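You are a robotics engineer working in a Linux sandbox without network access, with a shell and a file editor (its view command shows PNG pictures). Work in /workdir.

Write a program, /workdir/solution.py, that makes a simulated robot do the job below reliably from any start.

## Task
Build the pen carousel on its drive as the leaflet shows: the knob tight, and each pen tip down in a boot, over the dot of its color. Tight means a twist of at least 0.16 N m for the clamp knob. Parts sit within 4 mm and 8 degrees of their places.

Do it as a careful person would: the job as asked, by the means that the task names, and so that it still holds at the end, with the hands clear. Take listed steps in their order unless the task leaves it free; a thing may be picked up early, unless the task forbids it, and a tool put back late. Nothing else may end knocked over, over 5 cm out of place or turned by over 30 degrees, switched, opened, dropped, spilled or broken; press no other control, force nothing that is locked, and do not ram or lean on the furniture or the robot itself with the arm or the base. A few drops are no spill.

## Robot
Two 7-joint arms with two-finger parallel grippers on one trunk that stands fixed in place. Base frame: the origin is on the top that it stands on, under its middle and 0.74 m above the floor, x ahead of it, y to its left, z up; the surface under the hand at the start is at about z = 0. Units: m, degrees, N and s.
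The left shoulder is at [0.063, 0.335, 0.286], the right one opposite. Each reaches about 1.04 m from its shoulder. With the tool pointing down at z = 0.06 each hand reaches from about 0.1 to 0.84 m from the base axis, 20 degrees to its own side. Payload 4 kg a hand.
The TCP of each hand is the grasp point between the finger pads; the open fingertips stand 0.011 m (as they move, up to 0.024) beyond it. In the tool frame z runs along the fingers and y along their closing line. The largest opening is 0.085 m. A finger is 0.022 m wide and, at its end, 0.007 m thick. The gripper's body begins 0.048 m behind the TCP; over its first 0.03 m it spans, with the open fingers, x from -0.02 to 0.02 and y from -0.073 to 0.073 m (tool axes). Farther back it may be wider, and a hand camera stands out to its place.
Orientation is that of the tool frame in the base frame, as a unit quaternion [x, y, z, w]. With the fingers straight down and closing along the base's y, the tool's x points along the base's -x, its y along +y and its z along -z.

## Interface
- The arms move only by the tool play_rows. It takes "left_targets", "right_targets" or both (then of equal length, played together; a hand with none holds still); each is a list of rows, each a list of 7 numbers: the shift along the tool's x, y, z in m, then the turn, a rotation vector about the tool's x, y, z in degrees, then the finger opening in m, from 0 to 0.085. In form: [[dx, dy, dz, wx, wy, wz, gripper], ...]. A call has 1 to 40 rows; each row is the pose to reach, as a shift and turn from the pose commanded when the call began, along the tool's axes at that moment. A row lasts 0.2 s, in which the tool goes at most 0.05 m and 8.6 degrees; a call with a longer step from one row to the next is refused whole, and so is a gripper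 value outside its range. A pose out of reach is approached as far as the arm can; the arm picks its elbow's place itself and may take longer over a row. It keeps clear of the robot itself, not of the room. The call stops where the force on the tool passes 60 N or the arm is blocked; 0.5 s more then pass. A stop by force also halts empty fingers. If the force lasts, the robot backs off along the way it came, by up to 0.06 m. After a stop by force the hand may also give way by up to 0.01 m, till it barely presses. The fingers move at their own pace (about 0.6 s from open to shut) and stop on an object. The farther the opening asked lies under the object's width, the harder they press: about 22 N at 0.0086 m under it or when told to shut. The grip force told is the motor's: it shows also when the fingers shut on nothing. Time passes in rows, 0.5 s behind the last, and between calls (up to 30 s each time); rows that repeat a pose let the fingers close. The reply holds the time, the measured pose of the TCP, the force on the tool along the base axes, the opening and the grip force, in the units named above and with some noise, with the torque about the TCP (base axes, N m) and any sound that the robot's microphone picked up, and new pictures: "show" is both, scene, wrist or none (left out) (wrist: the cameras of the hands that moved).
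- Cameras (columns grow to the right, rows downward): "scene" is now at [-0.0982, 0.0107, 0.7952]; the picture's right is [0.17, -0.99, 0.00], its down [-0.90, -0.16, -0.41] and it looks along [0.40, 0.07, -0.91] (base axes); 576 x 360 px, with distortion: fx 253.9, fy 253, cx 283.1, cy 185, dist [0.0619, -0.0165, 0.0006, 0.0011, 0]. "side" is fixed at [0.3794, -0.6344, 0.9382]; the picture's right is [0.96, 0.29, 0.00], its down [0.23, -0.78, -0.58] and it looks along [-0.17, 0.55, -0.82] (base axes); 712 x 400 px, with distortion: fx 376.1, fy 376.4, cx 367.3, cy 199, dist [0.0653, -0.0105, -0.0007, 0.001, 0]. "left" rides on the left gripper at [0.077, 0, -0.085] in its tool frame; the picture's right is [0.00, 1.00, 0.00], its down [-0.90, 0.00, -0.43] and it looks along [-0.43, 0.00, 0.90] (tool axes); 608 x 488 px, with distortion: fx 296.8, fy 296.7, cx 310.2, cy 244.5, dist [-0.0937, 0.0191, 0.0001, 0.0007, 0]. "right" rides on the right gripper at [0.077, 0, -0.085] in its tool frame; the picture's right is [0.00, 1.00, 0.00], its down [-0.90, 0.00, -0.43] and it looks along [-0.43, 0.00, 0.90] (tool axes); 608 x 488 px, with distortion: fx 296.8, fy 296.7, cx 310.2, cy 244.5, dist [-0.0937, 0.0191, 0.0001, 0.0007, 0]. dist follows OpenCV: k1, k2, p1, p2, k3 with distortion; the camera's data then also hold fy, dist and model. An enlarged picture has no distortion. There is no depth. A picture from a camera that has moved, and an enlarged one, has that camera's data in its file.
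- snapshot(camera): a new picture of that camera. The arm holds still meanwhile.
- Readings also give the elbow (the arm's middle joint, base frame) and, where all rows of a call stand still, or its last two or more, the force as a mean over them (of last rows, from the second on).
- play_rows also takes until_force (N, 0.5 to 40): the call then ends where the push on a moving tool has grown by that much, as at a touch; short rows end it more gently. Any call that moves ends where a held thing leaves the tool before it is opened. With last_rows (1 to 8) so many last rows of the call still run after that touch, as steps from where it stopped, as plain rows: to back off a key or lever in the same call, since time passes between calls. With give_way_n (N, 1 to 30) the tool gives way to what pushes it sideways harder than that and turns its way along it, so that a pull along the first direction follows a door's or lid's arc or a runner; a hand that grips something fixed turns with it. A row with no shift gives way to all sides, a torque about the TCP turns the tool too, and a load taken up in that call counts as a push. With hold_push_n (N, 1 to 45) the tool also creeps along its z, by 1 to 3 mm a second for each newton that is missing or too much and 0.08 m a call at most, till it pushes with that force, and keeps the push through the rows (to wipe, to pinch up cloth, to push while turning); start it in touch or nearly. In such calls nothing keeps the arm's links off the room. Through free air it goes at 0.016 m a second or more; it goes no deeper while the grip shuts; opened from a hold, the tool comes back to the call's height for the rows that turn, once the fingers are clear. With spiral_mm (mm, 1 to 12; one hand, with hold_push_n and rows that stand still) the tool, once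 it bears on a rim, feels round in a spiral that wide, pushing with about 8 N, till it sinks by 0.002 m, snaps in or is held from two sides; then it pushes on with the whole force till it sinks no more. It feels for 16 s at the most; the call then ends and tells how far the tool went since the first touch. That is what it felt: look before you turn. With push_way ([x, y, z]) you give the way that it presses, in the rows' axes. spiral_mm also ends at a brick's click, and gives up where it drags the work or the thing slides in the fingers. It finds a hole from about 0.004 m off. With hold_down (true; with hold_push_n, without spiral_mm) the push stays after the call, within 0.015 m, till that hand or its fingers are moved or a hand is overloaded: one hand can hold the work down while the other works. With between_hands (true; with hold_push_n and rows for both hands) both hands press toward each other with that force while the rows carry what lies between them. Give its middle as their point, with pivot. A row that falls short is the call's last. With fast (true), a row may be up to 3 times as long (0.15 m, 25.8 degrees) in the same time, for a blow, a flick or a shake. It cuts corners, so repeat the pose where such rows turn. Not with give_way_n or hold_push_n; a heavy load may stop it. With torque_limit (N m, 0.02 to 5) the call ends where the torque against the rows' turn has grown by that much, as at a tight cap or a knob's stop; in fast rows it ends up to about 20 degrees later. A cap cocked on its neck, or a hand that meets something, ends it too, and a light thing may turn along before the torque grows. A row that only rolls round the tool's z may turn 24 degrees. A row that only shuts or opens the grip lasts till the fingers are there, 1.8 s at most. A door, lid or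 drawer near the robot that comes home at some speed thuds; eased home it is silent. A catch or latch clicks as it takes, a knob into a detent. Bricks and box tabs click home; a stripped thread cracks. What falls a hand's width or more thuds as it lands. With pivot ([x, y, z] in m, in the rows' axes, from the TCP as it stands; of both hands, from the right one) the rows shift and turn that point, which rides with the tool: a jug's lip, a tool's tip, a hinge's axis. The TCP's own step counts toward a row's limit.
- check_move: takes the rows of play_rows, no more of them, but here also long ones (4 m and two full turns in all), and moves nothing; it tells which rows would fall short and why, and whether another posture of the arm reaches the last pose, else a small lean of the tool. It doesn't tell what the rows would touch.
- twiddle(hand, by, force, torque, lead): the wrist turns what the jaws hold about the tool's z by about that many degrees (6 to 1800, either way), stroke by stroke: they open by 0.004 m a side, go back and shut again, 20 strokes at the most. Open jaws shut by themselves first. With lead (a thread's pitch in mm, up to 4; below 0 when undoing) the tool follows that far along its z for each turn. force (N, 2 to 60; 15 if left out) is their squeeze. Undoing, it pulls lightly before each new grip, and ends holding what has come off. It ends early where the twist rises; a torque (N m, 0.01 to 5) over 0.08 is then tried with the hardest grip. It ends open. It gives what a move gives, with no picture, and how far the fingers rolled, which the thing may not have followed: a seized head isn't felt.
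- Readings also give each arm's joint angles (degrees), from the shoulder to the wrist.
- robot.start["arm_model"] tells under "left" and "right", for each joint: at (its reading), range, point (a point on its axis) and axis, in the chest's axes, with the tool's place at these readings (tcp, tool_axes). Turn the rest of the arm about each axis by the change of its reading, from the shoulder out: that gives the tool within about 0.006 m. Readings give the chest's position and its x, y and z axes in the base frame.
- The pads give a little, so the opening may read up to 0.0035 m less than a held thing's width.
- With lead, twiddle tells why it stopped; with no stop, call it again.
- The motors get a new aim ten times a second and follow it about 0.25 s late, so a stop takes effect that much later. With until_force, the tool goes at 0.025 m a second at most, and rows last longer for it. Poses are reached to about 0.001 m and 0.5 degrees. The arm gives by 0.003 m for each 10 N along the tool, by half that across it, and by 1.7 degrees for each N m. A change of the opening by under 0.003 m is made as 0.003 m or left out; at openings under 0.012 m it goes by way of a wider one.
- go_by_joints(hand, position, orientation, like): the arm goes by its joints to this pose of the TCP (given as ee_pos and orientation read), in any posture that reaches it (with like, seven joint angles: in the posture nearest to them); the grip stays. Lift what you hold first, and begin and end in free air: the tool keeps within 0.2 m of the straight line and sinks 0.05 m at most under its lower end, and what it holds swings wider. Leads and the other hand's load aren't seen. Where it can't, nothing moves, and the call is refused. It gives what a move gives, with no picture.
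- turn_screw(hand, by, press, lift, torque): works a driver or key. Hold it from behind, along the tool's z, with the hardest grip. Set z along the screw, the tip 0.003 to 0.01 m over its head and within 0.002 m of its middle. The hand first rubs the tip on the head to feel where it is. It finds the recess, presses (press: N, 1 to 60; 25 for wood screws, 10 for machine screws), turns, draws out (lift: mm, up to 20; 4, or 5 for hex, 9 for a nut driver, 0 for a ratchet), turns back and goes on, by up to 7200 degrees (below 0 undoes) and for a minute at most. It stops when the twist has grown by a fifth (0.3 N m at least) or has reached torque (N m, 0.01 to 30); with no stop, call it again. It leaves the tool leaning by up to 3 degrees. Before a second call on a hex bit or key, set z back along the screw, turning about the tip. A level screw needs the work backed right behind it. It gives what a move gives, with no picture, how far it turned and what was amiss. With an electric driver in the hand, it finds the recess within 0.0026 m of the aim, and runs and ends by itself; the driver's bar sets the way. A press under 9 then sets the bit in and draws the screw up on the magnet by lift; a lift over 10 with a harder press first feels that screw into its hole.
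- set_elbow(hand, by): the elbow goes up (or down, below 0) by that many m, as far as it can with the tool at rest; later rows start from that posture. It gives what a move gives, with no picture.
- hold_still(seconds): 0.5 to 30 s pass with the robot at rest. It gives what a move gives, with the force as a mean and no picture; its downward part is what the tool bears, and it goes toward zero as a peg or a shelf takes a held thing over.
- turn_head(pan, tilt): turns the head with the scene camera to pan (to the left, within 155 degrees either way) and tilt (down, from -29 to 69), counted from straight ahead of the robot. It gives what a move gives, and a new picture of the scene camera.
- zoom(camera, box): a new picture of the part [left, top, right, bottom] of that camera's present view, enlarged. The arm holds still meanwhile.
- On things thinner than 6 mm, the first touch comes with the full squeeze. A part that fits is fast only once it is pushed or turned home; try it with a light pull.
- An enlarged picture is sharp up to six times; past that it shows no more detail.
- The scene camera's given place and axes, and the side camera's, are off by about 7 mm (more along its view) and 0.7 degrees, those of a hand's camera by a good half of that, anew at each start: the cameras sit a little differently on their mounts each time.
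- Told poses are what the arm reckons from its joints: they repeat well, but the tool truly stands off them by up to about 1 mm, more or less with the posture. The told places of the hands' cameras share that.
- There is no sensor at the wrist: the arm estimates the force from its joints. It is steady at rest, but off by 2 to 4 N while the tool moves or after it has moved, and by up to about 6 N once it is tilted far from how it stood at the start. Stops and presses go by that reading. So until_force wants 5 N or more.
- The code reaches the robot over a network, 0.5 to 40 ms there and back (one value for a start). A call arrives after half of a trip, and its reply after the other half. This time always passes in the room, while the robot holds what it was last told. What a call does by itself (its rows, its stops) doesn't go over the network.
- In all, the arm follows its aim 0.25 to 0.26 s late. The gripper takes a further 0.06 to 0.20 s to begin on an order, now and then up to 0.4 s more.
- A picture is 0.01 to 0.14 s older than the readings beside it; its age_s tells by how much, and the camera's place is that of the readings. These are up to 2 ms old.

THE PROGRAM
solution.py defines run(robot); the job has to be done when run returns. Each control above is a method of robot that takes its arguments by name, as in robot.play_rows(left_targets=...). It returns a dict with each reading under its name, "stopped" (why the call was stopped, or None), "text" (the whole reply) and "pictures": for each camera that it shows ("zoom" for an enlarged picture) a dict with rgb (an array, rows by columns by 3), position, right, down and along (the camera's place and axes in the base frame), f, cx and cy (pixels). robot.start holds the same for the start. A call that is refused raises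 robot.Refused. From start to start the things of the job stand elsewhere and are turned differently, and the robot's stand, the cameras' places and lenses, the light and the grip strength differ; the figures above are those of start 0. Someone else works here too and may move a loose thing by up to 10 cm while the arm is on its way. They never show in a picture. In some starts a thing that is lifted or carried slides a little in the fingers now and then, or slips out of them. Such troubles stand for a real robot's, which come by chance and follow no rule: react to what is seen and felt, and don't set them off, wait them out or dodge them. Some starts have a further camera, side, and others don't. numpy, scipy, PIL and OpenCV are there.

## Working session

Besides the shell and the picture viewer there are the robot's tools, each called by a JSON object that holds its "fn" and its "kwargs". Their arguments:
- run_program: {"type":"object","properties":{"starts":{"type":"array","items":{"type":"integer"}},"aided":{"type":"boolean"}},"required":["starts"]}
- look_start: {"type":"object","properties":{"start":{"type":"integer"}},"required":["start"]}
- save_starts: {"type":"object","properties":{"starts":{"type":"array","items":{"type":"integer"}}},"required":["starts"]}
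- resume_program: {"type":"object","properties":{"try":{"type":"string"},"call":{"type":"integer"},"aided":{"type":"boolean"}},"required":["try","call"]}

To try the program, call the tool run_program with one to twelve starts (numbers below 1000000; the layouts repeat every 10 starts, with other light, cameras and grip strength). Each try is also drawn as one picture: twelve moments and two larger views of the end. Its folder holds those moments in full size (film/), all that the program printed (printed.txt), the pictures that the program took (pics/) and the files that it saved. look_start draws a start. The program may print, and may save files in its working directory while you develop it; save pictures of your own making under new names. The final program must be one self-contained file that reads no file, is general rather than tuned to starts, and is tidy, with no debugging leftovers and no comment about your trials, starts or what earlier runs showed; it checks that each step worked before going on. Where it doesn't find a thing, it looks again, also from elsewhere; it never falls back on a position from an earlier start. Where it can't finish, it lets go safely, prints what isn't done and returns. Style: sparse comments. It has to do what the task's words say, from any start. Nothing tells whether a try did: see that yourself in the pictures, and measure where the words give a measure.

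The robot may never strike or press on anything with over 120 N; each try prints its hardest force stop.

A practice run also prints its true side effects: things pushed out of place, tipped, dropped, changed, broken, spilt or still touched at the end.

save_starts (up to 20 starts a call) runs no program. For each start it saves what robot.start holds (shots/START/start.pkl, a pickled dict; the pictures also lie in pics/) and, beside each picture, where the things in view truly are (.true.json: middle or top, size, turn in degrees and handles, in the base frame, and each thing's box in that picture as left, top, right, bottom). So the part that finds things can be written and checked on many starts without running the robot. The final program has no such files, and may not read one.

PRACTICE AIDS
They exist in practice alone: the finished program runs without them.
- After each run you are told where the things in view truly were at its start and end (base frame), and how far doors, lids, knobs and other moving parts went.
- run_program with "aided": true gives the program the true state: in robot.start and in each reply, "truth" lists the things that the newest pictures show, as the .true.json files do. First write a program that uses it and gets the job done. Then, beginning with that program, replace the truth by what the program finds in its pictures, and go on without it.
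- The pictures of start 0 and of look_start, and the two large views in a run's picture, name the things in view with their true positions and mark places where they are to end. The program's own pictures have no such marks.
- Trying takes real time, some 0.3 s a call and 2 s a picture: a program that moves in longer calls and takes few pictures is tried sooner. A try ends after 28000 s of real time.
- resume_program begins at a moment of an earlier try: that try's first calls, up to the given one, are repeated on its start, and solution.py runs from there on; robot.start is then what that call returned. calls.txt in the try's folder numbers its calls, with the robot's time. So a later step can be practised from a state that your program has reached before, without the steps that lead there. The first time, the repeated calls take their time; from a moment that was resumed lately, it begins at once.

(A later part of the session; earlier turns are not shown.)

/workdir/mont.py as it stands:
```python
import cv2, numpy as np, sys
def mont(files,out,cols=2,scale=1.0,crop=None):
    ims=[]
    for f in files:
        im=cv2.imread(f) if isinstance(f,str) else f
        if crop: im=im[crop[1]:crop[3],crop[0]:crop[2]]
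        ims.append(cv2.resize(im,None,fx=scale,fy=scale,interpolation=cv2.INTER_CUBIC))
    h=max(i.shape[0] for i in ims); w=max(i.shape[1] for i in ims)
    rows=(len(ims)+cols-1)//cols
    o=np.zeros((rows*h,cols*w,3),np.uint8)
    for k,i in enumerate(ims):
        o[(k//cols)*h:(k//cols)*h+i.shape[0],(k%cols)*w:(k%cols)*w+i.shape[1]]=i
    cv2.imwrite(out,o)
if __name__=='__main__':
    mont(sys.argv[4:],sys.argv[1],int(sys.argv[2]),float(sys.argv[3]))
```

{"fn": "run_program", "kwargs": {"starts": [134,135,136,137,138,139,140,141,142,143], "aided": true}}

```text
start 134: the program ran to its end; ended at 1350 s after 530 calls; force stops 0; side effects: none; picture: runs/036_start134/film.png
truly, at the start (base frame, m): carousel wheel middle [0.352, 0.257, 0.012], turned 7.0 degrees; rubber boot middle [0.402, 0.028, 0.01], turned -6.0 degrees; rubber boot middle [0.142, 0.118, 0.01], turned -35.0 degrees; rubber boot middle [0.408, 0.118, 0.01], turned 2.0 degrees; rubber boot middle [0.183, -0.086, 0.01], turned -161.0 degrees; rubber boot middle [0.374, -0.215, 0.01], turned -140.0 degrees; rubber boot middle [0.338, 0.091, 0.01], turned 144.0 degrees; rubber boot middle [0.265, 0.092, 0.01], turned -130.0 degrees; rubber boot middle [0.339, 0.139, 0.01], turned 11.0 degrees; spacer sleeve middle [0.496, -0.04, 0.009], turned 176.0 degrees; pen guide middle [0.374, -0.329, 0.01], turned 172.0 degrees; black plotter pen middle [0.487, -0.227, 0.008], turned -127.0 degrees; red plotter pen middle [0.209, -0.213, 0.008], turned 120.0 degrees; green plotter pen middle [0.154, -0.302, 0.008], turned 94.0 degrees; blue plotter pen middle [0.133, -0.015, 0.008], turned 148.0 degrees; purple plotter pen middle [0.33, -0.42, 0.008], turned 87.0 degrees
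truly, at the end (base frame, m): carousel wheel middle [0.316, -0.075, 0.041], turned 0.0 degrees; rubber boot middle [0.287, -0.045, 0.043], turned 52.0 degrees; rubber boot middle [0.346, -0.105, 0.043], turned -49.0 degrees; rubber boot middle [0.316, -0.117, 0.043], turned 36.0 degrees; rubber boot middle [0.316, -0.033, 0.043], turned -174.0 degrees; rubber boot middle [0.346, -0.045, 0.043], turned -142.0 degrees; rubber boot middle [0.274, -0.075, 0.043], turned 143.0 degrees; rubber boot middle [0.286, -0.105, 0.043], turned -175.0 degrees; rubber boot middle [0.358, -0.075, 0.043], turned 24.0 degrees; spacer sleeve middle [0.316, -0.075, 0.062], turned -157.0 degrees; pen guide middle [0.316, -0.075, 0.08], turned -179.0 degrees; black plotter pen middle [0.274, -0.076, 0.07], turned 117.0 degrees; red plotter pen middle [0.286, -0.105, 0.07], turned 105.0 degrees; green plotter pen middle [0.316, -0.117, 0.07], turned -101.0 degrees; blue plotter pen middle [0.346, -0.104, 0.07], turned -145.0 degrees; purple plotter pen middle [0.358, -0.074, 0.07], turned -159.0 degrees
44 the fingers didn't get the wheel
47 the wheel isn't where it was
96 stopped (right hand): slip
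189 stopped in row 5 (right hand): slip
342 stopped in row 5 (left hand): slip
381 stopped (left hand): slip
452 stopped in row 5 (right hand): slip
528 Done: the carousel is built and the knob is tight.

start 135: the program ran to its end; ended at 1785 s after 566 calls; force stops 0; side effects: none; picture: runs/036_start135/film.png
truly, at the start (base frame, m): carousel wheel middle [0.341, 0.339, 0.012], turned -149.0 degrees; rubber boot middle [0.452, 0.002, 0.01], turned 173.0 degrees; rubber boot middle [0.459, 0.09, 0.01], turned 163.0 degrees; rubber boot middle [0.168, 0.005, 0.01], turned -9.0 degrees; rubber boot middle [0.386, 0.098, 0.01], turned 28.0 degrees; rubber boot middle [0.292, 0.111, 0.01], turned 165.0 degrees; rubber boot middle [0.522, -0.039, 0.01], turned 159.0 degrees; rubber boot middle [0.435, -0.039, 0.01], turned 3.0 degrees; rubber boot middle [0.149, 0.223, 0.01], turned 70.0 degrees; spacer sleeve middle [0.199, -0.166, 0.009], turned 119.0 degrees; pen guide middle [0.403, -0.289, 0.01], turned -28.0 degrees; black plotter pen middle [0.391, -0.174, 0.008], turned 132.0 degrees; red plotter pen middle [0.209, -0.317, 0.008], turned 8.0 degrees; green plotter pen middle [0.122, -0.02, 0.008], turned -15.0 degrees; blue plotter pen middle [0.134, -0.231, 0.008], turned -35.0 degrees; purple plotter pen middle [0.43, -0.43, 0.008], turned -147.0 degrees
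truly, at the end (base frame, m): carousel wheel middle [0.316, -0.025, 0.041], turned 90.0 degrees; rubber boot middle [0.346, -0.055, 0.043], turned -172.0 degrees; rubber boot middle [0.316, 0.017, 0.043], turned 162.0 degrees; rubber boot middle [0.287, 0.004, 0.043], turned 22.0 degrees; rubber boot middle [0.346, 0.004, 0.043], turned -2.0 degrees; rubber boot middle [0.358, -0.025, 0.043], turned 136.0 degrees; rubber boot middle [0.316, -0.067, 0.043], turned -141.0 degrees; rubber boot middle [0.286, -0.055, 0.043], turned -12.0 degrees; rubber boot middle [0.274, -0.025, 0.043], turned 9.0 degrees; spacer sleeve middle [0.316, -0.024, 0.062], turned 163.0 degrees; pen guide middle [0.316, -0.025, 0.08], turned 0.0 degrees; black plotter pen middle [0.391, -0.174, 0.008], turned 132.0 degrees; red plotter pen middle [0.209, -0.317, 0.008], turned 8.0 degrees; green plotter pen middle [0.316, -0.067, 0.07], turned 176.0 degrees; blue plotter pen middle [0.117, -0.328, 0.008], turned -165.0 degrees; purple plotter pen middle [0.358, -0.025, 0.07], turned -14.0 degrees
309 the fingers didn't get the blue pen
317 the blue pen isn't where it was
374 the fingers have no room at the blue pen
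410 the fingers have no room at the blue pen
434 the fingers have no room at the blue pen
459 there is no good grip on the blue pen
460 the fingers have no room at the blue pen
482 the fingers have no room at the blue pen
505 the fingers have no room at the blue pen
528 the fingers have no room at the blue pen
551 the fingers have no room at the blue pen
551 Not done (the fingers have no room at the blue pen). Left to do: fit the blue pen, fit the yellow pen, fit the brown pen, fit the red pen, fit the black pen.

start 136: the program ran to its end; ended at 1173 s after 482 calls; force stops 0; side effects: none; picture: runs/036_start136/film.png
truly, at the start (base frame, m): carousel wheel middle [0.072, 0.164, 0.012], turned -149.0 degrees; rubber boot middle [0.477, -0.162, 0.01], turned 3.0 degrees; rubber boot middle [0.336, 0.13, 0.01], turned 59.0 degrees; rubber boot middle [0.455, 0.221, 0.01], turned 32.0 degrees; rubber boot middle [0.415, 0.115, 0.01], turned 111.0 degrees; rubber boot middle [0.339, -0.295, 0.01], turned -8.0 degrees; rubber boot middle [0.252, 0.111, 0.01], turned -81.0 degrees; rubber boot middle [0.237, 0.172, 0.01], turned -88.0 degrees; rubber boot middle [0.198, -0.013, 0.01], turned -164.0 degrees; spacer sleeve middle [0.382, 0.011, 0.009], turned -56.0 degrees; pen guide middle [0.407, -0.461, 0.01], turned 65.0 degrees; black plotter pen middle [0.336, -0.248, 0.008], turned -73.0 degrees; red plotter pen middle [0.462, -0.091, 0.008], turned 71.0 degrees; green plotter pen middle [0.223, -0.488, 0.007], turned -92.0 degrees; blue plotter pen middle [0.203, 0.039, 0.008], turned 44.0 degrees; purple plotter pen middle [0.479, -0.275, 0.008], turned -28.0 degrees
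truly, at the end (base frame, m): carousel wheel middle [0.316, -0.125, 0.041], turned 90.0 degrees; rubber boot middle [0.346, -0.095, 0.043], turned 48.0 degrees; rubber boot middle [0.287, -0.154, 0.043], turned -1.0 degrees; rubber boot middle [0.346, -0.155, 0.043], turned -56.0 degrees; rubber boot middle [0.274, -0.124, 0.043], turned 126.0 degrees; rubber boot middle [0.358, -0.125, 0.043], turned 6.0 degrees; rubber boot middle [0.286, -0.095, 0.043], turned -81.0 degrees; rubber boot middle [0.316, -0.167, 0.043], turned -97.0 degrees; rubber boot middle [0.316, -0.083, 0.043], turned -162.0 degrees; spacer sleeve middle [0.317, -0.125, 0.062], turned -40.0 degrees; pen guide middle [0.316, -0.125, 0.08], turned 88.0 degrees; black plotter pen middle [0.274, -0.124, 0.07], turned 74.0 degrees; red plotter pen middle [0.286, -0.154, 0.07], turned 19.0 degrees; green plotter pen middle [0.315, -0.167, 0.07], turned -111.0 degrees; blue plotter pen middle [0.345, -0.156, 0.07], turned -180.0 degrees; purple plotter pen middle [0.358, -0.126, 0.07], turned -124.0 degrees
170 the fingers didn't get the boot
174 the boot isn't where it was
480 Done: the carousel is built and the knob is tight.

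start 137: the program ran to its end; ended at 1541 s after 590 calls; force stops 0; side effects: none; picture: runs/036_start137/film.png
truly, at the start (base frame, m): carousel wheel middle [0.399, 0.086, 0.012], turned -165.0 degrees; rubber boot middle [0.253, 0.246, 0.01], turned 8.0 degrees; rubber boot middle [0.475, -0.06, 0.01], turned -89.0 degrees; rubber boot middle [0.235, 0.048, 0.01], turned 130.0 degrees; rubber boot middle [0.127, 0.039, 0.01], turned -14.0 degrees; rubber boot middle [0.415, -0.202, 0.01], turned 59.0 degrees; rubber boot middle [0.446, -0.022, 0.01], turned 20.0 degrees; rubber boot middle [0.305, 0.194, 0.01], turned -176.0 degrees; rubber boot middle [0.439, 0.222, 0.01], turned 179.0 degrees; spacer sleeve middle [0.345, -0.203, 0.009], turned 18.0 degrees; pen guide middle [0.348, -0.295, 0.01], turned 179.0 degrees; black plotter pen middle [0.379, -0.068, 0.008], turned 50.0 degrees; red plotter pen middle [0.135, -0.159, 0.008], turned 90.0 degrees; green plotter pen middle [0.124, -0.046, 0.008], turned 124.0 degrees; blue plotter pen middle [0.018, -0.103, 0.008], turned -58.0 degrees; purple plotter pen middle [0.184, -0.422, 0.007], turned 90.0 degrees
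truly, at the end (base frame, m): carousel wheel middle [0.266, -0.075, 0.041], turned 179.0 degrees; rubber boot middle [0.308, -0.075, 0.043], turned 6.0 degrees; rubber boot middle [0.265, -0.117, 0.043], turned 167.0 degrees; rubber boot middle [0.237, -0.045, 0.043], turned 145.0 degrees; rubber boot middle [0.224, -0.074, 0.043], turned 17.0 degrees; rubber boot middle [0.295, -0.105, 0.043], turned 118.0 degrees; rubber boot middle [0.236, -0.104, 0.043], turned 5.0 degrees; rubber boot middle [0.266, -0.033, 0.043], turned 64.0 degrees; rubber boot middle [0.296, -0.045, 0.043], turned 177.0 degrees; spacer sleeve middle [0.266, -0.075, 0.062], turned 65.0 degrees; pen guide middle [0.266, -0.075, 0.08], turned -90.0 degrees; black plotter pen middle [0.224, -0.075, 0.07], turned 113.0 degrees; red plotter pen middle [0.236, -0.105, 0.07], turned -105.0 degrees; green plotter pen middle [0.266, -0.117, 0.07], turned -157.0 degrees; blue plotter pen middle [0.296, -0.104, 0.07], turned -50.0 degrees; purple plotter pen middle [0.308, -0.075, 0.07], turned -55.0 degrees
581 Done: the carousel is built and the knob is tight.

start 138: the program ran to its end; ended at 1066 s after 452 calls; force stops 0; side effects: none; picture: runs/036_start138/film.png
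truly, at the start (base frame, m): carousel wheel middle [0.392, 0.195, 0.012], turned 167.0 degrees; rubber boot middle [0.25, 0.142, 0.01], turned -14.0 degrees; rubber boot middle [0.287, 0.295, 0.01], turned -151.0 degrees; rubber boot middle [0.151, 0.227, 0.01], turned 110.0 degrees; rubber boot middle [0.092, 0.125, 0.01], turned -53.0 degrees; rubber boot middle [0.182, -0.047, 0.01], turned 15.0 degrees; rubber boot middle [0.547, 0.161, 0.01], turned 64.0 degrees; rubber boot middle [0.395, 0.049, 0.01], turned 84.0 degrees; rubber boot middle [0.297, 0.074, 0.01], turned 3.0 degrees; spacer sleeve middle [0.525, 0.068, 0.009], turned -142.0 degrees; pen guide middle [0.404, -0.296, 0.01], turned 5.0 degrees; black plotter pen middle [0.25, -0.436, 0.008], turned 79.0 degrees; red plotter pen middle [0.161, -0.111, 0.008], turned -8.0 degrees; green plotter pen middle [0.421, -0.437, 0.008], turned 157.0 degrees; blue plotter pen middle [0.514, -0.277, 0.008], turned -176.0 degrees; purple plotter pen middle [0.097, -0.215, 0.008], turned 92.0 degrees
truly, at the end (base frame, m): carousel wheel middle [0.316, -0.075, 0.041], turned 89.0 degrees; rubber boot middle [0.317, -0.033, 0.043], turned -118.0 degrees; rubber boot middle [0.358, -0.076, 0.043], turned -140.0 degrees; rubber boot middle [0.345, -0.105, 0.043], turned 65.0 degrees; rubber boot middle [0.286, -0.045, 0.043], turned -84.0 degrees; rubber boot middle [0.274, -0.075, 0.043], turned -2.0 degrees; rubber boot middle [0.346, -0.045, 0.043], turned 63.0 degrees; rubber boot middle [0.286, -0.105, 0.043], turned 37.0 degrees; rubber boot middle [0.315, -0.117, 0.043], turned 3.0 degrees; spacer sleeve middle [0.316, -0.075, 0.062], turned -97.0 degrees; pen guide middle [0.316, -0.075, 0.08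], turned -2.0 degrees; black plotter pen middle [0.274, -0.074, 0.07], turned -174.0 degrees; red plotter pen middle [0.285, -0.103, 0.07], turned 19.0 degrees; green plotter pen middle [0.315, -0.117, 0.07], turned -167.0 degrees; blue plotter pen middle [0.345, -0.106, 0.07], turned -152.0 degrees; purple plotter pen middle [0.358, -0.077, 0.07], turned -106.0 degrees
436 Done: the carousel is built and the knob is tight.

start 139: the program ran to its end; ended at 1325 s after 529 calls; force stops 0; side effects: none; picture: runs/036_start139/film.png
truly, at the start (base frame, m): carousel wheel middle [0.466, 0.274, 0.012], turned -86.0 degrees; rubber boot middle [0.253, 0.186, 0.01], turned -47.0 degrees; rubber boot middle [0.433, 0.078, 0.01], turned -55.0 degrees; rubber boot middle [0.353, 0.104, 0.01], turned 38.0 degrees; rubber boot middle [0.295, 0.3, 0.01], turned 9.0 degrees; rubber boot middle [0.287, -0.126, 0.01], turned 14.0 degrees; rubber boot middle [0.358, -0.177, 0.01], turned -98.0 degrees; rubber boot middle [0.213, 0.114, 0.01], turned -35.0 degrees; rubber boot middle [0.201, 0.016, 0.01], turned 41.0 degrees; spacer sleeve middle [0.42, 0.157, 0.009], turned -129.0 degrees; pen guide middle [0.452, -0.418, 0.01], turned -63.0 degrees; black plotter pen middle [0.212, -0.374, 0.008], turned -74.0 degrees; red plotter pen middle [0.374, -0.124, 0.008], turned 52.0 degrees; green plotter pen middle [0.409, -0.073, 0.008], turned 154.0 degrees; blue plotter pen middle [0.481, -0.131, 0.008], turned -21.0 degrees; purple plotter pen middle [0.136, -0.219, 0.008], turned -90.0 degrees
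truly, at the end (base frame, m): carousel wheel middle [0.316, -0.025, 0.041], turned 180.0 degrees; rubber boot middle [0.346, 0.005, 0.043], turned -63.0 degrees; rubber boot middle [0.286, -0.054, 0.043], turned -84.0 degrees; rubber boot middle [0.316, -0.067, 0.043], turned 53.0 degrees; rubber boot middle [0.358, -0.025, 0.043], turned 8.0 degrees; rubber boot middle [0.287, 0.005, 0.043], turned 101.0 degrees; rubber boot middle [0.316, 0.017, 0.043], turned -25.0 degrees; rubber boot middle [0.346, -0.055, 0.043], turned -50.0 degrees; rubber boot middle [0.274, -0.025, 0.043], turned 85.0 degrees; spacer sleeve middle [0.316, -0.025, 0.062], turned -143.0 degrees; pen guide middle [0.316, -0.025, 0.08], turned 2.0 degrees; black plotter pen middle [0.274, -0.026, 0.07], turned 160.0 degrees; red plotter pen middle [0.287, -0.056, 0.07], turned 64.0 degrees; green plotter pen middle [0.317, -0.067, 0.07], turned 38.0 degrees; blue plotter pen middle [0.347, -0.054, 0.07], turned 156.0 degrees; purple plotter pen middle [0.358, -0.024, 0.07], turned -108.0 degrees
264 the fingers didn't get the blue pen
268 the blue pen isn't where it was
306 stopped (right hand): slip
408 stopped (left hand): slip
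528 Done: the carousel is built and the knob is tight.

start 140: the program ran to its end; ended at 1479 s after 543 calls; force stops 0; side effects: none; picture: runs/036_start140/film.png
truly, at the start (base frame, m): carousel wheel middle [0.402, 0.28, 0.012], turned -96.0 degrees; rubber boot middle [0.392, -0.106, 0.01], turned -179.0 degrees; rubber boot middle [0.278, 0.223, 0.01], turned 129.0 degrees; rubber boot middle [0.204, 0.172, 0.01], turned 59.0 degrees; rubber boot middle [0.088, 0.145, 0.01], turned 167.0 degrees; rubber boot middle [0.504, -0.044, 0.01], turned -12.0 degrees; rubber boot middle [0.363, 0.143, 0.01], turned -75.0 degrees; rubber boot middle [0.26, 0.283, 0.01], turned -19.0 degrees; rubber boot middle [0.205, 0.334, 0.01], turned 7.0 degrees; spacer sleeve middle [0.408, -0.165, 0.009], turned -179.0 degrees; pen guide middle [0.502, -0.292, 0.01], turned 74.0 degrees; black plotter pen middle [0.303, -0.112, 0.007], turned -82.0 degrees; red plotter pen middle [0.095, -0.148, 0.008], turned 164.0 degrees; green plotter pen middle [0.293, -0.089, 0.007], turned -123.0 degrees; blue plotter pen middle [0.215, 0.068, 0.008], turned 151.0 degrees; purple plotter pen middle [0.141, 0.033, 0.008], turned 95.0 degrees
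truly, at the end (base frame, m): carousel wheel middle [0.316, 0.025, 0.041], turned -179.0 degrees; rubber boot middle [0.286, 0.054, 0.043], turned -127.0 degrees; rubber boot middle [0.346, 0.055, 0.043], turned 145.0 degrees; rubber boot middle [0.316, 0.067, 0.043], turned 44.0 degrees; rubber boot middle [0.316, -0.017, 0.043], turned 107.0 degrees; rubber boot middle [0.274, 0.024, 0.043], turned 20.0 degrees; rubber boot middle [0.287, -0.005, 0.043], turned -88.0 degrees; rubber boot middle [0.358, 0.025, 0.043], turned -6.0 degrees; rubber boot middle [0.346, -0.004, 0.043], turned 51.0 degrees; spacer sleeve middle [0.316, 0.025, 0.062], turned -133.0 degrees; pen guide middle [0.316, 0.025, 0.08], turned 89.0 degrees; black plotter pen middle [0.274, 0.026, 0.07], turned -132.0 degrees; red plotter pen middle [0.286, -0.004, 0.07], turned 48.0 degrees; green plotter pen middle [0.315, -0.016, 0.07], turned 35.0 degrees; blue plotter pen middle [0.345, -0.005, 0.07], turned 119.0 degrees; purple plotter pen middle [0.358, 0.024, 0.07], turned -91.0 degrees
290 the fingers didn't get the orange pen
327 the orange pen isn't where it was
540 Done: the carousel is built and the knob is tight.

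start 141: the program ran to its end; ended at 1328 s after 510 calls; force stops 0; side effects: none; picture: runs/036_start141/film.png
truly, at the start (base frame, m): carousel wheel middle [0.416, 0.243, 0.012], turned -17.0 degrees; rubber boot middle [0.169, 0.156, 0.01], turned -105.0 degrees; rubber boot middle [0.112, 0.211, 0.01], turned -127.0 degrees; rubber boot middle [0.383, 0.049, 0.01], turned 162.0 degrees; rubber boot middle [0.209, 0.309, 0.01], turned 144.0 degrees; rubber boot middle [0.281, -0.126, 0.01], turned 162.0 degrees; rubber boot middle [0.358, 0.393, 0.01], turned 50.0 degrees; rubber boot middle [0.244, 0.217, 0.01], turned 157.0 degrees; rubber boot middle [0.111, 0.066, 0.01], turned -14.0 degrees; spacer sleeve middle [0.411, 0.005, 0.009], turned -43.0 degrees; pen guide middle [0.237, -0.404, 0.01], turned 131.0 degrees; black plotter pen middle [0.155, -0.094, 0.008], turned 88.0 degrees; red plotter pen middle [0.319, -0.243, 0.008], turned -88.0 degrees; green plotter pen middle [0.012, -0.219, 0.008], turned 154.0 degrees; blue plotter pen middle [0.401, -0.041, 0.008], turned -98.0 degrees; purple plotter pen middle [0.289, -0.188, 0.008], turned -59.0 degrees
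truly, at the end (base frame, m): carousel wheel middle [0.266, 0.025, 0.041], turned -91.0 degrees; rubber boot middle [0.224, 0.026, 0.043], turned -105.0 degrees; rubber boot middle [0.235, -0.004, 0.043], turned -157.0 degrees; rubber boot middle [0.267, 0.067, 0.043], turned -171.0 degrees; rubber boot middle [0.295, -0.005, 0.043], turned 173.0 degrees; rubber boot middle [0.296, 0.054, 0.043], turned -174.0 degrees; rubber boot middle [0.308, 0.025, 0.043], turned -85.0 degrees; rubber boot middle [0.265, -0.017, 0.043], turned 112.0 degrees; rubber boot middle [0.237, 0.056, 0.043], turned -15.0 degrees; spacer sleeve middle [0.265, 0.025, 0.062], turned -43.0 degrees; pen guide middle [0.266, 0.025, 0.08], turned -180.0 degrees; black plotter pen middle [0.224, 0.025, 0.07], turned 123.0 degrees; red plotter pen middle [0.237, -0.005, 0.07], turned 34.0 degrees; green plotter pen middle [0.266, -0.017, 0.07], turned -167.0 degrees; blue plotter pen middle [0.296, -0.004, 0.07], turned -158.0 degrees; purple plotter pen middle [0.308, 0.025, 0.07], turned -100.0 degrees
77 stopped in row 5 (right hand): slip
95 stopped in row 4 (right hand): slip
509 Done: the carousel is built and the knob is tight.

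start 142: the program ran to its end; ended at 1303 s after 522 calls; force stops 0; side effects: none; picture: runs/036_start142/film.png
truly, at the start (base frame, m): carousel wheel middle [0.418, 0.095, 0.012], turned 53.0 degrees; rubber boot middle [0.321, 0.219, 0.01], turned -48.0 degrees; rubber boot middle [0.466, -0.138, 0.01], turned -119.0 degrees; rubber boot middle [0.12, 0.231, 0.01], turned 18.0 degrees; rubber boot middle [0.131, 0.032, 0.01], turned -72.0 degrees; rubber boot middle [0.362, 0.27, 0.01], turned -86.0 degrees; rubber boot middle [0.185, -0.185, 0.01], turned 38.0 degrees; rubber boot middle [0.216, 0.107, 0.01], turned -110.0 degrees; rubber boot middle [0.21, 0.048, 0.01], turned -127.0 degrees; spacer sleeve middle [0.018, -0.201, 0.009], turned 18.0 degrees; pen guide middle [0.321, -0.263, 0.01], turned -179.0 degrees; black plotter pen middle [0.37, -0.159, 0.008], turned -32.0 degrees; red plotter pen middle [0.405, -0.083, 0.008], turned -122.0 degrees; green plotter pen middle [0.176, -0.099, 0.008], turned -15.0 degrees; blue plotter pen middle [0.387, -0.358, 0.008], turned -118.0 degrees; purple plotter pen middle [0.342, -0.447, 0.008], turned 165.0 degrees
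truly, at the end (base frame, m): carousel wheel middle [0.266, -0.075, 0.041], turned 1.0 degrees; rubber boot middle [0.295, -0.044, 0.043], turned -64.0 degrees; rubber boot middle [0.237, -0.105, 0.043], turned -118.0 degrees; rubber boot middle [0.296, -0.104, 0.043], turned 108.0 degrees; rubber boot middle [0.224, -0.076, 0.043], turned -40.0 degrees; rubber boot middle [0.308, -0.074, 0.043], turned -159.0 degrees; rubber boot middle [0.267, -0.117, 0.043], turned -36.0 degrees; rubber boot middle [0.265, -0.033, 0.043], turned -139.0 degrees; rubber boot middle [0.235, -0.046, 0.043], turned -111.0 degrees; spacer sleeve middle [0.266, -0.074, 0.062], turned 79.0 degrees; pen guide middle [0.266, -0.075, 0.08], turned -90.0 degrees; black plotter pen middle [0.225, -0.075, 0.07], turned 12.0 degrees; red plotter pen middle [0.237, -0.104, 0.07], turned 83.0 degrees; green plotter pen middle [0.265, -0.117, 0.07], turned -64.0 degrees; blue plotter pen middle [0.296, -0.105, 0.07], turned -179.0 degrees; purple plotter pen middle [0.308, -0.075, 0.07], turned -154.0 degrees
518 Done: the carousel is built and the knob is tight.

start 143: the program ran to its end; ended at 1055 s after 428 calls; force stops 0; side effects: none; picture: runs/036_start143/film.png
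truly, at the start (base frame, m): carousel wheel middle [0.405, 0.199, 0.012], turned 120.0 degrees; rubber boot middle [0.205, -0.071, 0.01], turned -69.0 degrees; rubber boot middle [0.301, 0.347, 0.01], turned 62.0 degrees; rubber boot middle [0.361, 0.085, 0.01], turned -155.0 degrees; rubber boot middle [0.199, 0.152, 0.01], turned 98.0 degrees; rubber boot middle [0.177, 0.023, 0.01], turned 50.0 degrees; rubber boot middle [0.522, -0.124, 0.01], turned 162.0 degrees; rubber boot middle [0.406, 0.086, 0.01], turned 79.0 degrees; rubber boot middle [0.175, -0.034, 0.01], turned 33.0 degrees; spacer sleeve middle [0.17, -0.339, 0.009], turned -120.0 degrees; pen guide middle [0.464, -0.334, 0.01], turned 136.0 degrees; black plotter pen middle [0.475, -0.042, 0.008], turned 96.0 degrees; red plotter pen middle [0.358, -0.173, 0.008], turned -1.0 degrees; green plotter pen middle [0.322, -0.387, 0.008], turned 129.0 degrees; blue plotter pen middle [0.134, -0.126, 0.008], turned 174.0 degrees; purple plotter pen middle [0.21, -0.416, 0.008], turned 90.0 degrees
truly, at the end (base frame, m): carousel wheel middle [0.316, -0.025, 0.041], turned 90.0 degrees; rubber boot middle [0.286, 0.005, 0.043], turned -69.0 degrees; rubber boot middle [0.358, -0.025, 0.043], turned 63.0 degrees; rubber boot middle [0.315, -0.067, 0.043], turned -140.0 degrees; rubber boot middle [0.346, 0.005, 0.043], turned 98.0 degrees; rubber boot middle [0.286, -0.054, 0.043], turned 8.0 degrees; rubber boot middle [0.316, 0.017, 0.043], turned -142.0 degrees; rubber boot middle [0.345, -0.054, 0.043], turned 97.0 degrees; rubber boot middle [0.274, -0.025, 0.043], turned 21.0 degrees; spacer sleeve middle [0.316, -0.025, 0.062], turned -121.0 degrees; pen guide middle [0.316, -0.025, 0.08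], turned 178.0 degrees; black plotter pen middle [0.274, -0.023, 0.07], turned -49.0 degrees; red plotter pen middle [0.285, -0.053, 0.07], turned 44.0 degrees; green plotter pen middle [0.314, -0.067, 0.07], turned -170.0 degrees; blue plotter pen middle [0.344, -0.056, 0.07], turned -156.0 degrees; purple plotter pen middle [0.358, -0.027, 0.07], turned -154.0 degrees
266 the purple pen doesn't seem to sit right
427 Done: the carousel is built and the knob is tight.
```

```bash
cd /workdir && ls && wc -l src/* && cat mk.sh final.sh tr.sh && cat g5.py
```

```text
__pycache__
base.py
cal011.pkl
cal1.py
cal5.npy
dev.py
devlog.py
final.sh
g1.py
g2.py
g3.py
g4.py
g5.py
k0.py
lg.py
m1.py
meas.py
mk.sh
mont.py
p1.py
p2.py
pics
q1.py
q10.py
q11.py
q12.py
q13.py
q14.py
q15.py
q16.py
q17.py
q18.py
q19.py
q2.py
q20.py
q21.py
q22.py
q23.py
q24.py
q25.py
q26.py
q27.py
q28.py
q29.py
q3.py
q30.py
q31.py
q32.py
q33.py
q34.py
q35.py
q36.py
q4.py
q5.py
q6.py
q7.py
q8.py
q9.py
runs
s1.py
shots
sim.py
solution.py
src
src_036
src_ctx10
src_ctx3
src_ctx5
src_ctx6
src_ctx7
src_ctx8
src_ctx9
src_pre_tidy
start0
t1.py
t10.py
t2.py
t3.py
t4.py
t5.py
t6.py
t7.py
t8.py
t9.py
tr.sh
v
x1.py
x10.py
x11.py
x2.py
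x3.py
x4.py
x5.py
x6.py
x7.py
x8.py
x9.py
y1.py
y2.py
y3.py
y4.py
y5.py
z1.py
z10.py
z11.py
z12.py
z2.py
z3.py
z4.py
z5.py
z6.py
z7.py
z8.py
z9.py
   115 src/a_geom.py
    89 src/b_room.py
   205 src/c_view.py
   423 src/d_parts.py
   226 src/e_arm.py
   292 src/f_survey.py
   252 src/g_plan.py
   402 src/h_job.py
  2004 total
#!/bin/sh
cat src/*.py devlog.py ${1:-t3.py} > solution.py && python -m py_compile solution.py
#!/bin/sh
cat src/*.py | grep -v '# DEV$' > solution.py && python -m py_compile solution.py && wc solution.py
#!/bin/bash
# tr.sh RUN from to : trace lines of these calls
awk -v a=$2 -v b=$3 '/^[0-9]+ /{n=$1} n>=a && n<=b' runs/$1/trace.txt | sed -e 's/; the commanded pose is now the measured one//' -e "s/{'until_force': 10}/UF/" -e 's/  */ /g' | cut -c1-${4:-230}
# g5.py RUN... : the last picture of each run
import pickle,sys,glob,cv2,numpy as np,os
from mont import mont
ims=[]
for a in sys.argv[1:]:
  for r in sorted(glob.glob(f'runs/{a}*')):
    if not os.path.exists(r+'/log.pkl'): continue
    l=pickle.load(open(r+'/log.pkl','rb'))[-2]; im=cv2.imdecode(l['pic']['rgb'],1)[:,:,::-1]; h,w=im.shape[:2]; im=im[:,(w-h)//2:(w+h)//2]
    im=cv2.resize((255*(im/255.)**.75).astype(np.uint8),(220,220),interpolation=cv2.INTER_AREA); cv2.putText(im,r[6:8]+'.'+r[14:],(3,14),0,.5,(0,255,255),1); ims.append(im)
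mont(ims,'v/a.png',min(len(ims),7))
```

```bash
cd /workdir && cat src/a_geom* src/b_room*
```

```text
import contextlib
import copy
import functools
import itertools
import math
import re
from collections import Counter, deque, namedtuple

import cv2
import numpy as np
from scipy import ndimage
from scipy.optimize import least_squares, linear_sum_assignment
from scipy.sparse.csgraph import dijkstra
from scipy.spatial.transform import Rotation

UP = np.array([0.0, 0.0, 1.0])


def rot(axis, degrees):
    """Rotation matrices about one axis; degrees may be an array."""
    a = np.radians(np.asarray(degrees, float))
    i = "xyz".index(axis)
    j, k = (i + 1) % 3, (i + 2) % 3
    m = np.zeros(a.shape + (3, 3))
    m[..., i, i] = 1
    m[..., j, j] = m[..., k, k] = np.cos(a)
    m[..., k, j] = np.sin(a)
    m[..., j, k] = -np.sin(a)
    return m


def tool_axes(azimuth, tilt=0.0, roll=0.0):
    """Fingers down, camera side toward azimuth; a tilt below 0 swings the fingertips that way."""
    return rot("z", azimuth) @ rot("x", roll) @ rot("y", tilt) @ np.diag([1.0, -1.0, -1.0])


def heading(degrees):
    a = np.radians(np.asarray(degrees, float))
    return np.stack([np.cos(a), np.sin(a), np.zeros_like(a)], -1)


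def bearing(v):
    return np.degrees(np.arctan2(v[..., 1], v[..., 0]))


def wrap(degrees, period=360.0):
    return (degrees + period / 2) % period - period / 2


def unit(v):
    return v / np.maximum(np.linalg.norm(v, axis=-1, keepdims=True), 1e-12)


def at_height(p, z):
    return np.array([p[0], p[1], z], float)


def apart(a, b):
    return float(np.hypot(a[0] - b[0], a[1] - b[1]))


class Kinematics:
    """The arm as a ball joint, an elbow and a ball joint."""

    def __init__(self, model, chest):
        points, axes = np.array(model["point"]), np.array(model["axis"])
        tcp, frame = np.array(model["tcp"]), np.array(model["tool_axes"]).T
        for j, angle in enumerate(model["at"]):
            back = Rotation.from_rotvec(-axes[j] * angle, degrees=True).as_matrix()
            points[j + 1:] = (points[j + 1:] - points[j]) @ back.T + points[j]
            axes[j + 1:] = axes[j + 1:] @ back.T
            tcp, frame = back @ (tcp - points[j]) + points[j], back @ frame
        self.sign = np.sign(axes.sum(1))
        self.shoulder = np.array([points[0, 0], points[0, 1], points[1, 2]]) + chest
        self.length = np.diff([points[1, 2], points[3, 2], points[5, 2], tcp[2]])
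        self.frame = np.round(frame)
        self.range = np.array(model["range"])

    def forward(self, q):
        """Elbow, wrist, TCP and tool axes."""
        a = q * self.sign
        m = rot("z", a[..., 0]) @ rot("y", a[..., 1]) @ rot("z", a[..., 2])
        elbow = self.shoulder + m[..., 2] * self.length[0]
        m = m @ rot("y", a[..., 3])
        wrist = elbow + m[..., 2] * self.length[1]
        m = m @ rot("z", a[..., 4]) @ rot("y", a[..., 5]) @ rot("z", a[..., 6])
        return elbow, wrist, wrist + m[..., 2] * self.length[2], m @ self.frame

    def inverse(self, p, axes, swivel):
        """Joint angles with the elbow that far from its highest place, and their room to the limits."""
        upper, fore, hand = self.length
        reach = p - hand * axes[..., 2] - self.shoulder
        far = np.linalg.norm(reach, axis=-1, keepdims=True)
        way = reach / far
        along = (upper ** 2 - fore ** 2 + far ** 2) / (2 * far)
        out = np.sqrt(np.maximum(upper ** 2 - along ** 2, 1e-8))
        top = unit(UP - way * way[..., 2:])
        s = np.radians(np.asarray(swivel, float))[..., None]
        elbow = along * way + out * (np.cos(s) * top + np.sin(s) * np.cross(way, top))
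        z, lower = unit(elbow), unit(reach - elbow)
        y = unit(np.cross(z, lower))
        m = np.stack([np.cross(y, z), y, z], -1)
        bend = np.degrees(np.arccos(np.clip((z * lower).sum(-1), -1, 1))) * (along < upper)[..., 0]
        rest = np.swapaxes(m @ rot("y", bend), -1, -2) @ axes @ self.frame.T
        a1, a2, a3 = self.ball(m, 2)
        a5, a6, a7 = self.ball(rest, 0)
        q = np.stack([a1, a2, a3, bend, a5, a6, a7], -1) * self.sign
        return q, np.minimum(q - self.range[:, 0], self.range[:, 1] - q)

    @staticmethod
    def ball(m, least):
        """The z-y-z angles of m, on the branch with the angle of that index within 90 degrees."""
        a = np.degrees([np.arctan2(m[..., 1, 2], m[..., 0, 2]), np.arccos(np.clip(m[..., 2, 2], -1, 1)),
                        np.arctan2(m[..., 2, 1], -m[..., 2, 0])])
        return np.where(np.abs(a[least]) > 90, [wrap(a[0] + 180), -a[1], wrap(a[2] + 180)], a)


LENS = np.array([0.077, 0.0, -0.085])
LENS_AXES = np.array([[0, 1, 0], [-0.903, 0, -0.43], [-0.43, 0, 0.903]])
CELL = 0.004
GRID = np.stack(np.meshgrid(np.arange(-0.2, 0.9, CELL), np.arange(-0.8, 0.8, CELL), [0.0], indexing="ij"), -1)[:, :, 0]


def fingertip(opening):
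    """How far the fingertips stand beyond the TCP."""
    return math.sqrt(0.057 ** 2 - (opening / 2 - 0.0055) ** 2) - 0.0323


def hand_balls(opening):
    """Balls (x, y, z, radius) in the tool frame that make up the gripper and its camera."""
    tip, y = fingertip(opening), opening / 2
    side = [(x, y + 0.0035, tip - z, 0.0035) for x in (-0.008, 0, 0.008) for z in (0.003, 0.009, 0.016, 0.024, 0.033)]
    side += [(x, y + 0.0085, tip - z, 0.005) for x in (-0.0065, 0, 0.0065) for z in (0.0115, 0.02, 0.03)]
    side += [(x, y + out, -z, 0.006) for x in (-0.009, 0.009)
             for out, z in ((0.008, 0.017), (0.019, 0.023), (0.029, 0.024))]
    side += [(0, y + out, -0.034, 0.016) for out in (0.012, 0.022)]
    side += [(0, out, -z, 0.023) for out, z in ((0.018, 0.07), (0.018, 0.085), (0.05, 0.062), (0.05, 0.08))]
    body = [(0, 0, -z, 0.05) for z in (0.125, 0.165, 0.21, 0.26)]
    body += [(-0.036, 0, -0.103, 0.026), (0.055, 0, -0.11, 0.026), (0.083, 0, -0.1, 0.028)]
    return np.vstack([side, np.array(side) * [1, -1, 1, 1], body])


def posed(balls, p, axes):
    centres = p[..., None, :] + balls[:, :3] @ np.swapaxes(axes, -1, -2)
    return np.concatenate([centres, np.broadcast_to(balls[:, 3:], centres.shape[:-1] + (1,))], -1)


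def block(centre, top, radius=0.0, half=(0.0, 0.0), yaw=0.0):
    """An upright prism on a rectangle that is grown by radius."""
    return centre[0], centre[1], yaw, half[0], half[1], radius, top


def outside(prism, points):
    """Horizontal distance of points from a block, below 0 within its rounding."""
    x, y, yaw, length, width, radius, _ = prism
    c, s = math.cos(math.radians(yaw)), math.sin(math.radians(yaw))
    dx, dy = points[..., 0] - x, points[..., 1] - y
    return np.hypot(np.maximum(np.abs(c * dx + s * dy) - length, 0),
                    np.maximum(np.abs(c * dy - s * dx) - width, 0)) - radius


def rim(prism, z):
    x, y, yaw, length, width, radius, _ = prism
    corners = np.array([[i * length, j * width, 0] for i in (-1, 1) for j in (-1, 1)])
    return [x, y, z] + (corners[:, None] + radius * heading(np.arange(0, 360, 30))).reshape(-1, 3) @ rot("z", yaw).T


class Room:
    """What stands where: the robot's own posts, the fixtures, the parts, and all ground not seen to be free."""

    def __init__(self):
        self.posts, self.fixtures, self.parts = [], [], []
        self.rack, self.wall = None, 0.5
        self.to_unknown, self.unknown_top = np.zeros(GRID.shape[:2]), 0.2
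        self.lean = np.zeros(GRID.shape[1])

    def enter_ground(self, free, drive):
        """Takes over a map of the free ground. The straight edge behind the drive is the leaflet, which leans back."""
        self.to_unknown, self.unknown_top = ndimage.distance_transform_edt(free) * CELL, 0.3
        edge, behind = GRID[free.argmin(0), 0, 0], np.abs(GRID[0, :, 1] - drive[1]) < 0.21
        self.lean = 0.45 * (behind & (edge > np.median(edge[behind]) - 0.015))

    def blocks(self, skip):
        return self.fixtures + [b for part in self.parts if part not in skip for b in part.blocks()]

    def free_radius(self, points):
        cells = (points[..., :2] - GRID[0, 0, :2]) / CELL
        cells[..., 0] -= np.interp(points[..., 1], GRID[0, :, 1], self.lean) * points[..., 2] / CELL
        return ndimage.map_coordinates(self.to_unknown, cells.reshape(-1, 2).T, order=1).reshape(cells.shape[:-1])

    def gaps(self, balls, skip=()):
        """Distance of each ball from the nearest thing but the parts to skip, up to 0.05."""
        flat = balls.reshape(-1, 4)
        z, radius = flat[:, 2], flat[:, 3]
        gap = np.hypot(self.free_radius(flat), np.maximum(z - self.unknown_top, 0))
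        gap = np.minimum(gap, np.minimum(self.wall - flat[:, 1], radius + 0.05))
        for prisms in (self.posts, self.blocks(skip)):
            low = np.flatnonzero(z - radius < max([b[6] for b in prisms], default=0) + 0.05)
            near, least = flat[low], gap[low]
            for prism in prisms:
                across, over = outside(prism, near), near[:, 2] - prism[6]
                least = np.minimum(least, np.hypot(np.maximum(across, 0), np.maximum(over, 0)))
            gap[low] = least
        return (gap - radius).reshape(balls.shape[:-1])
```

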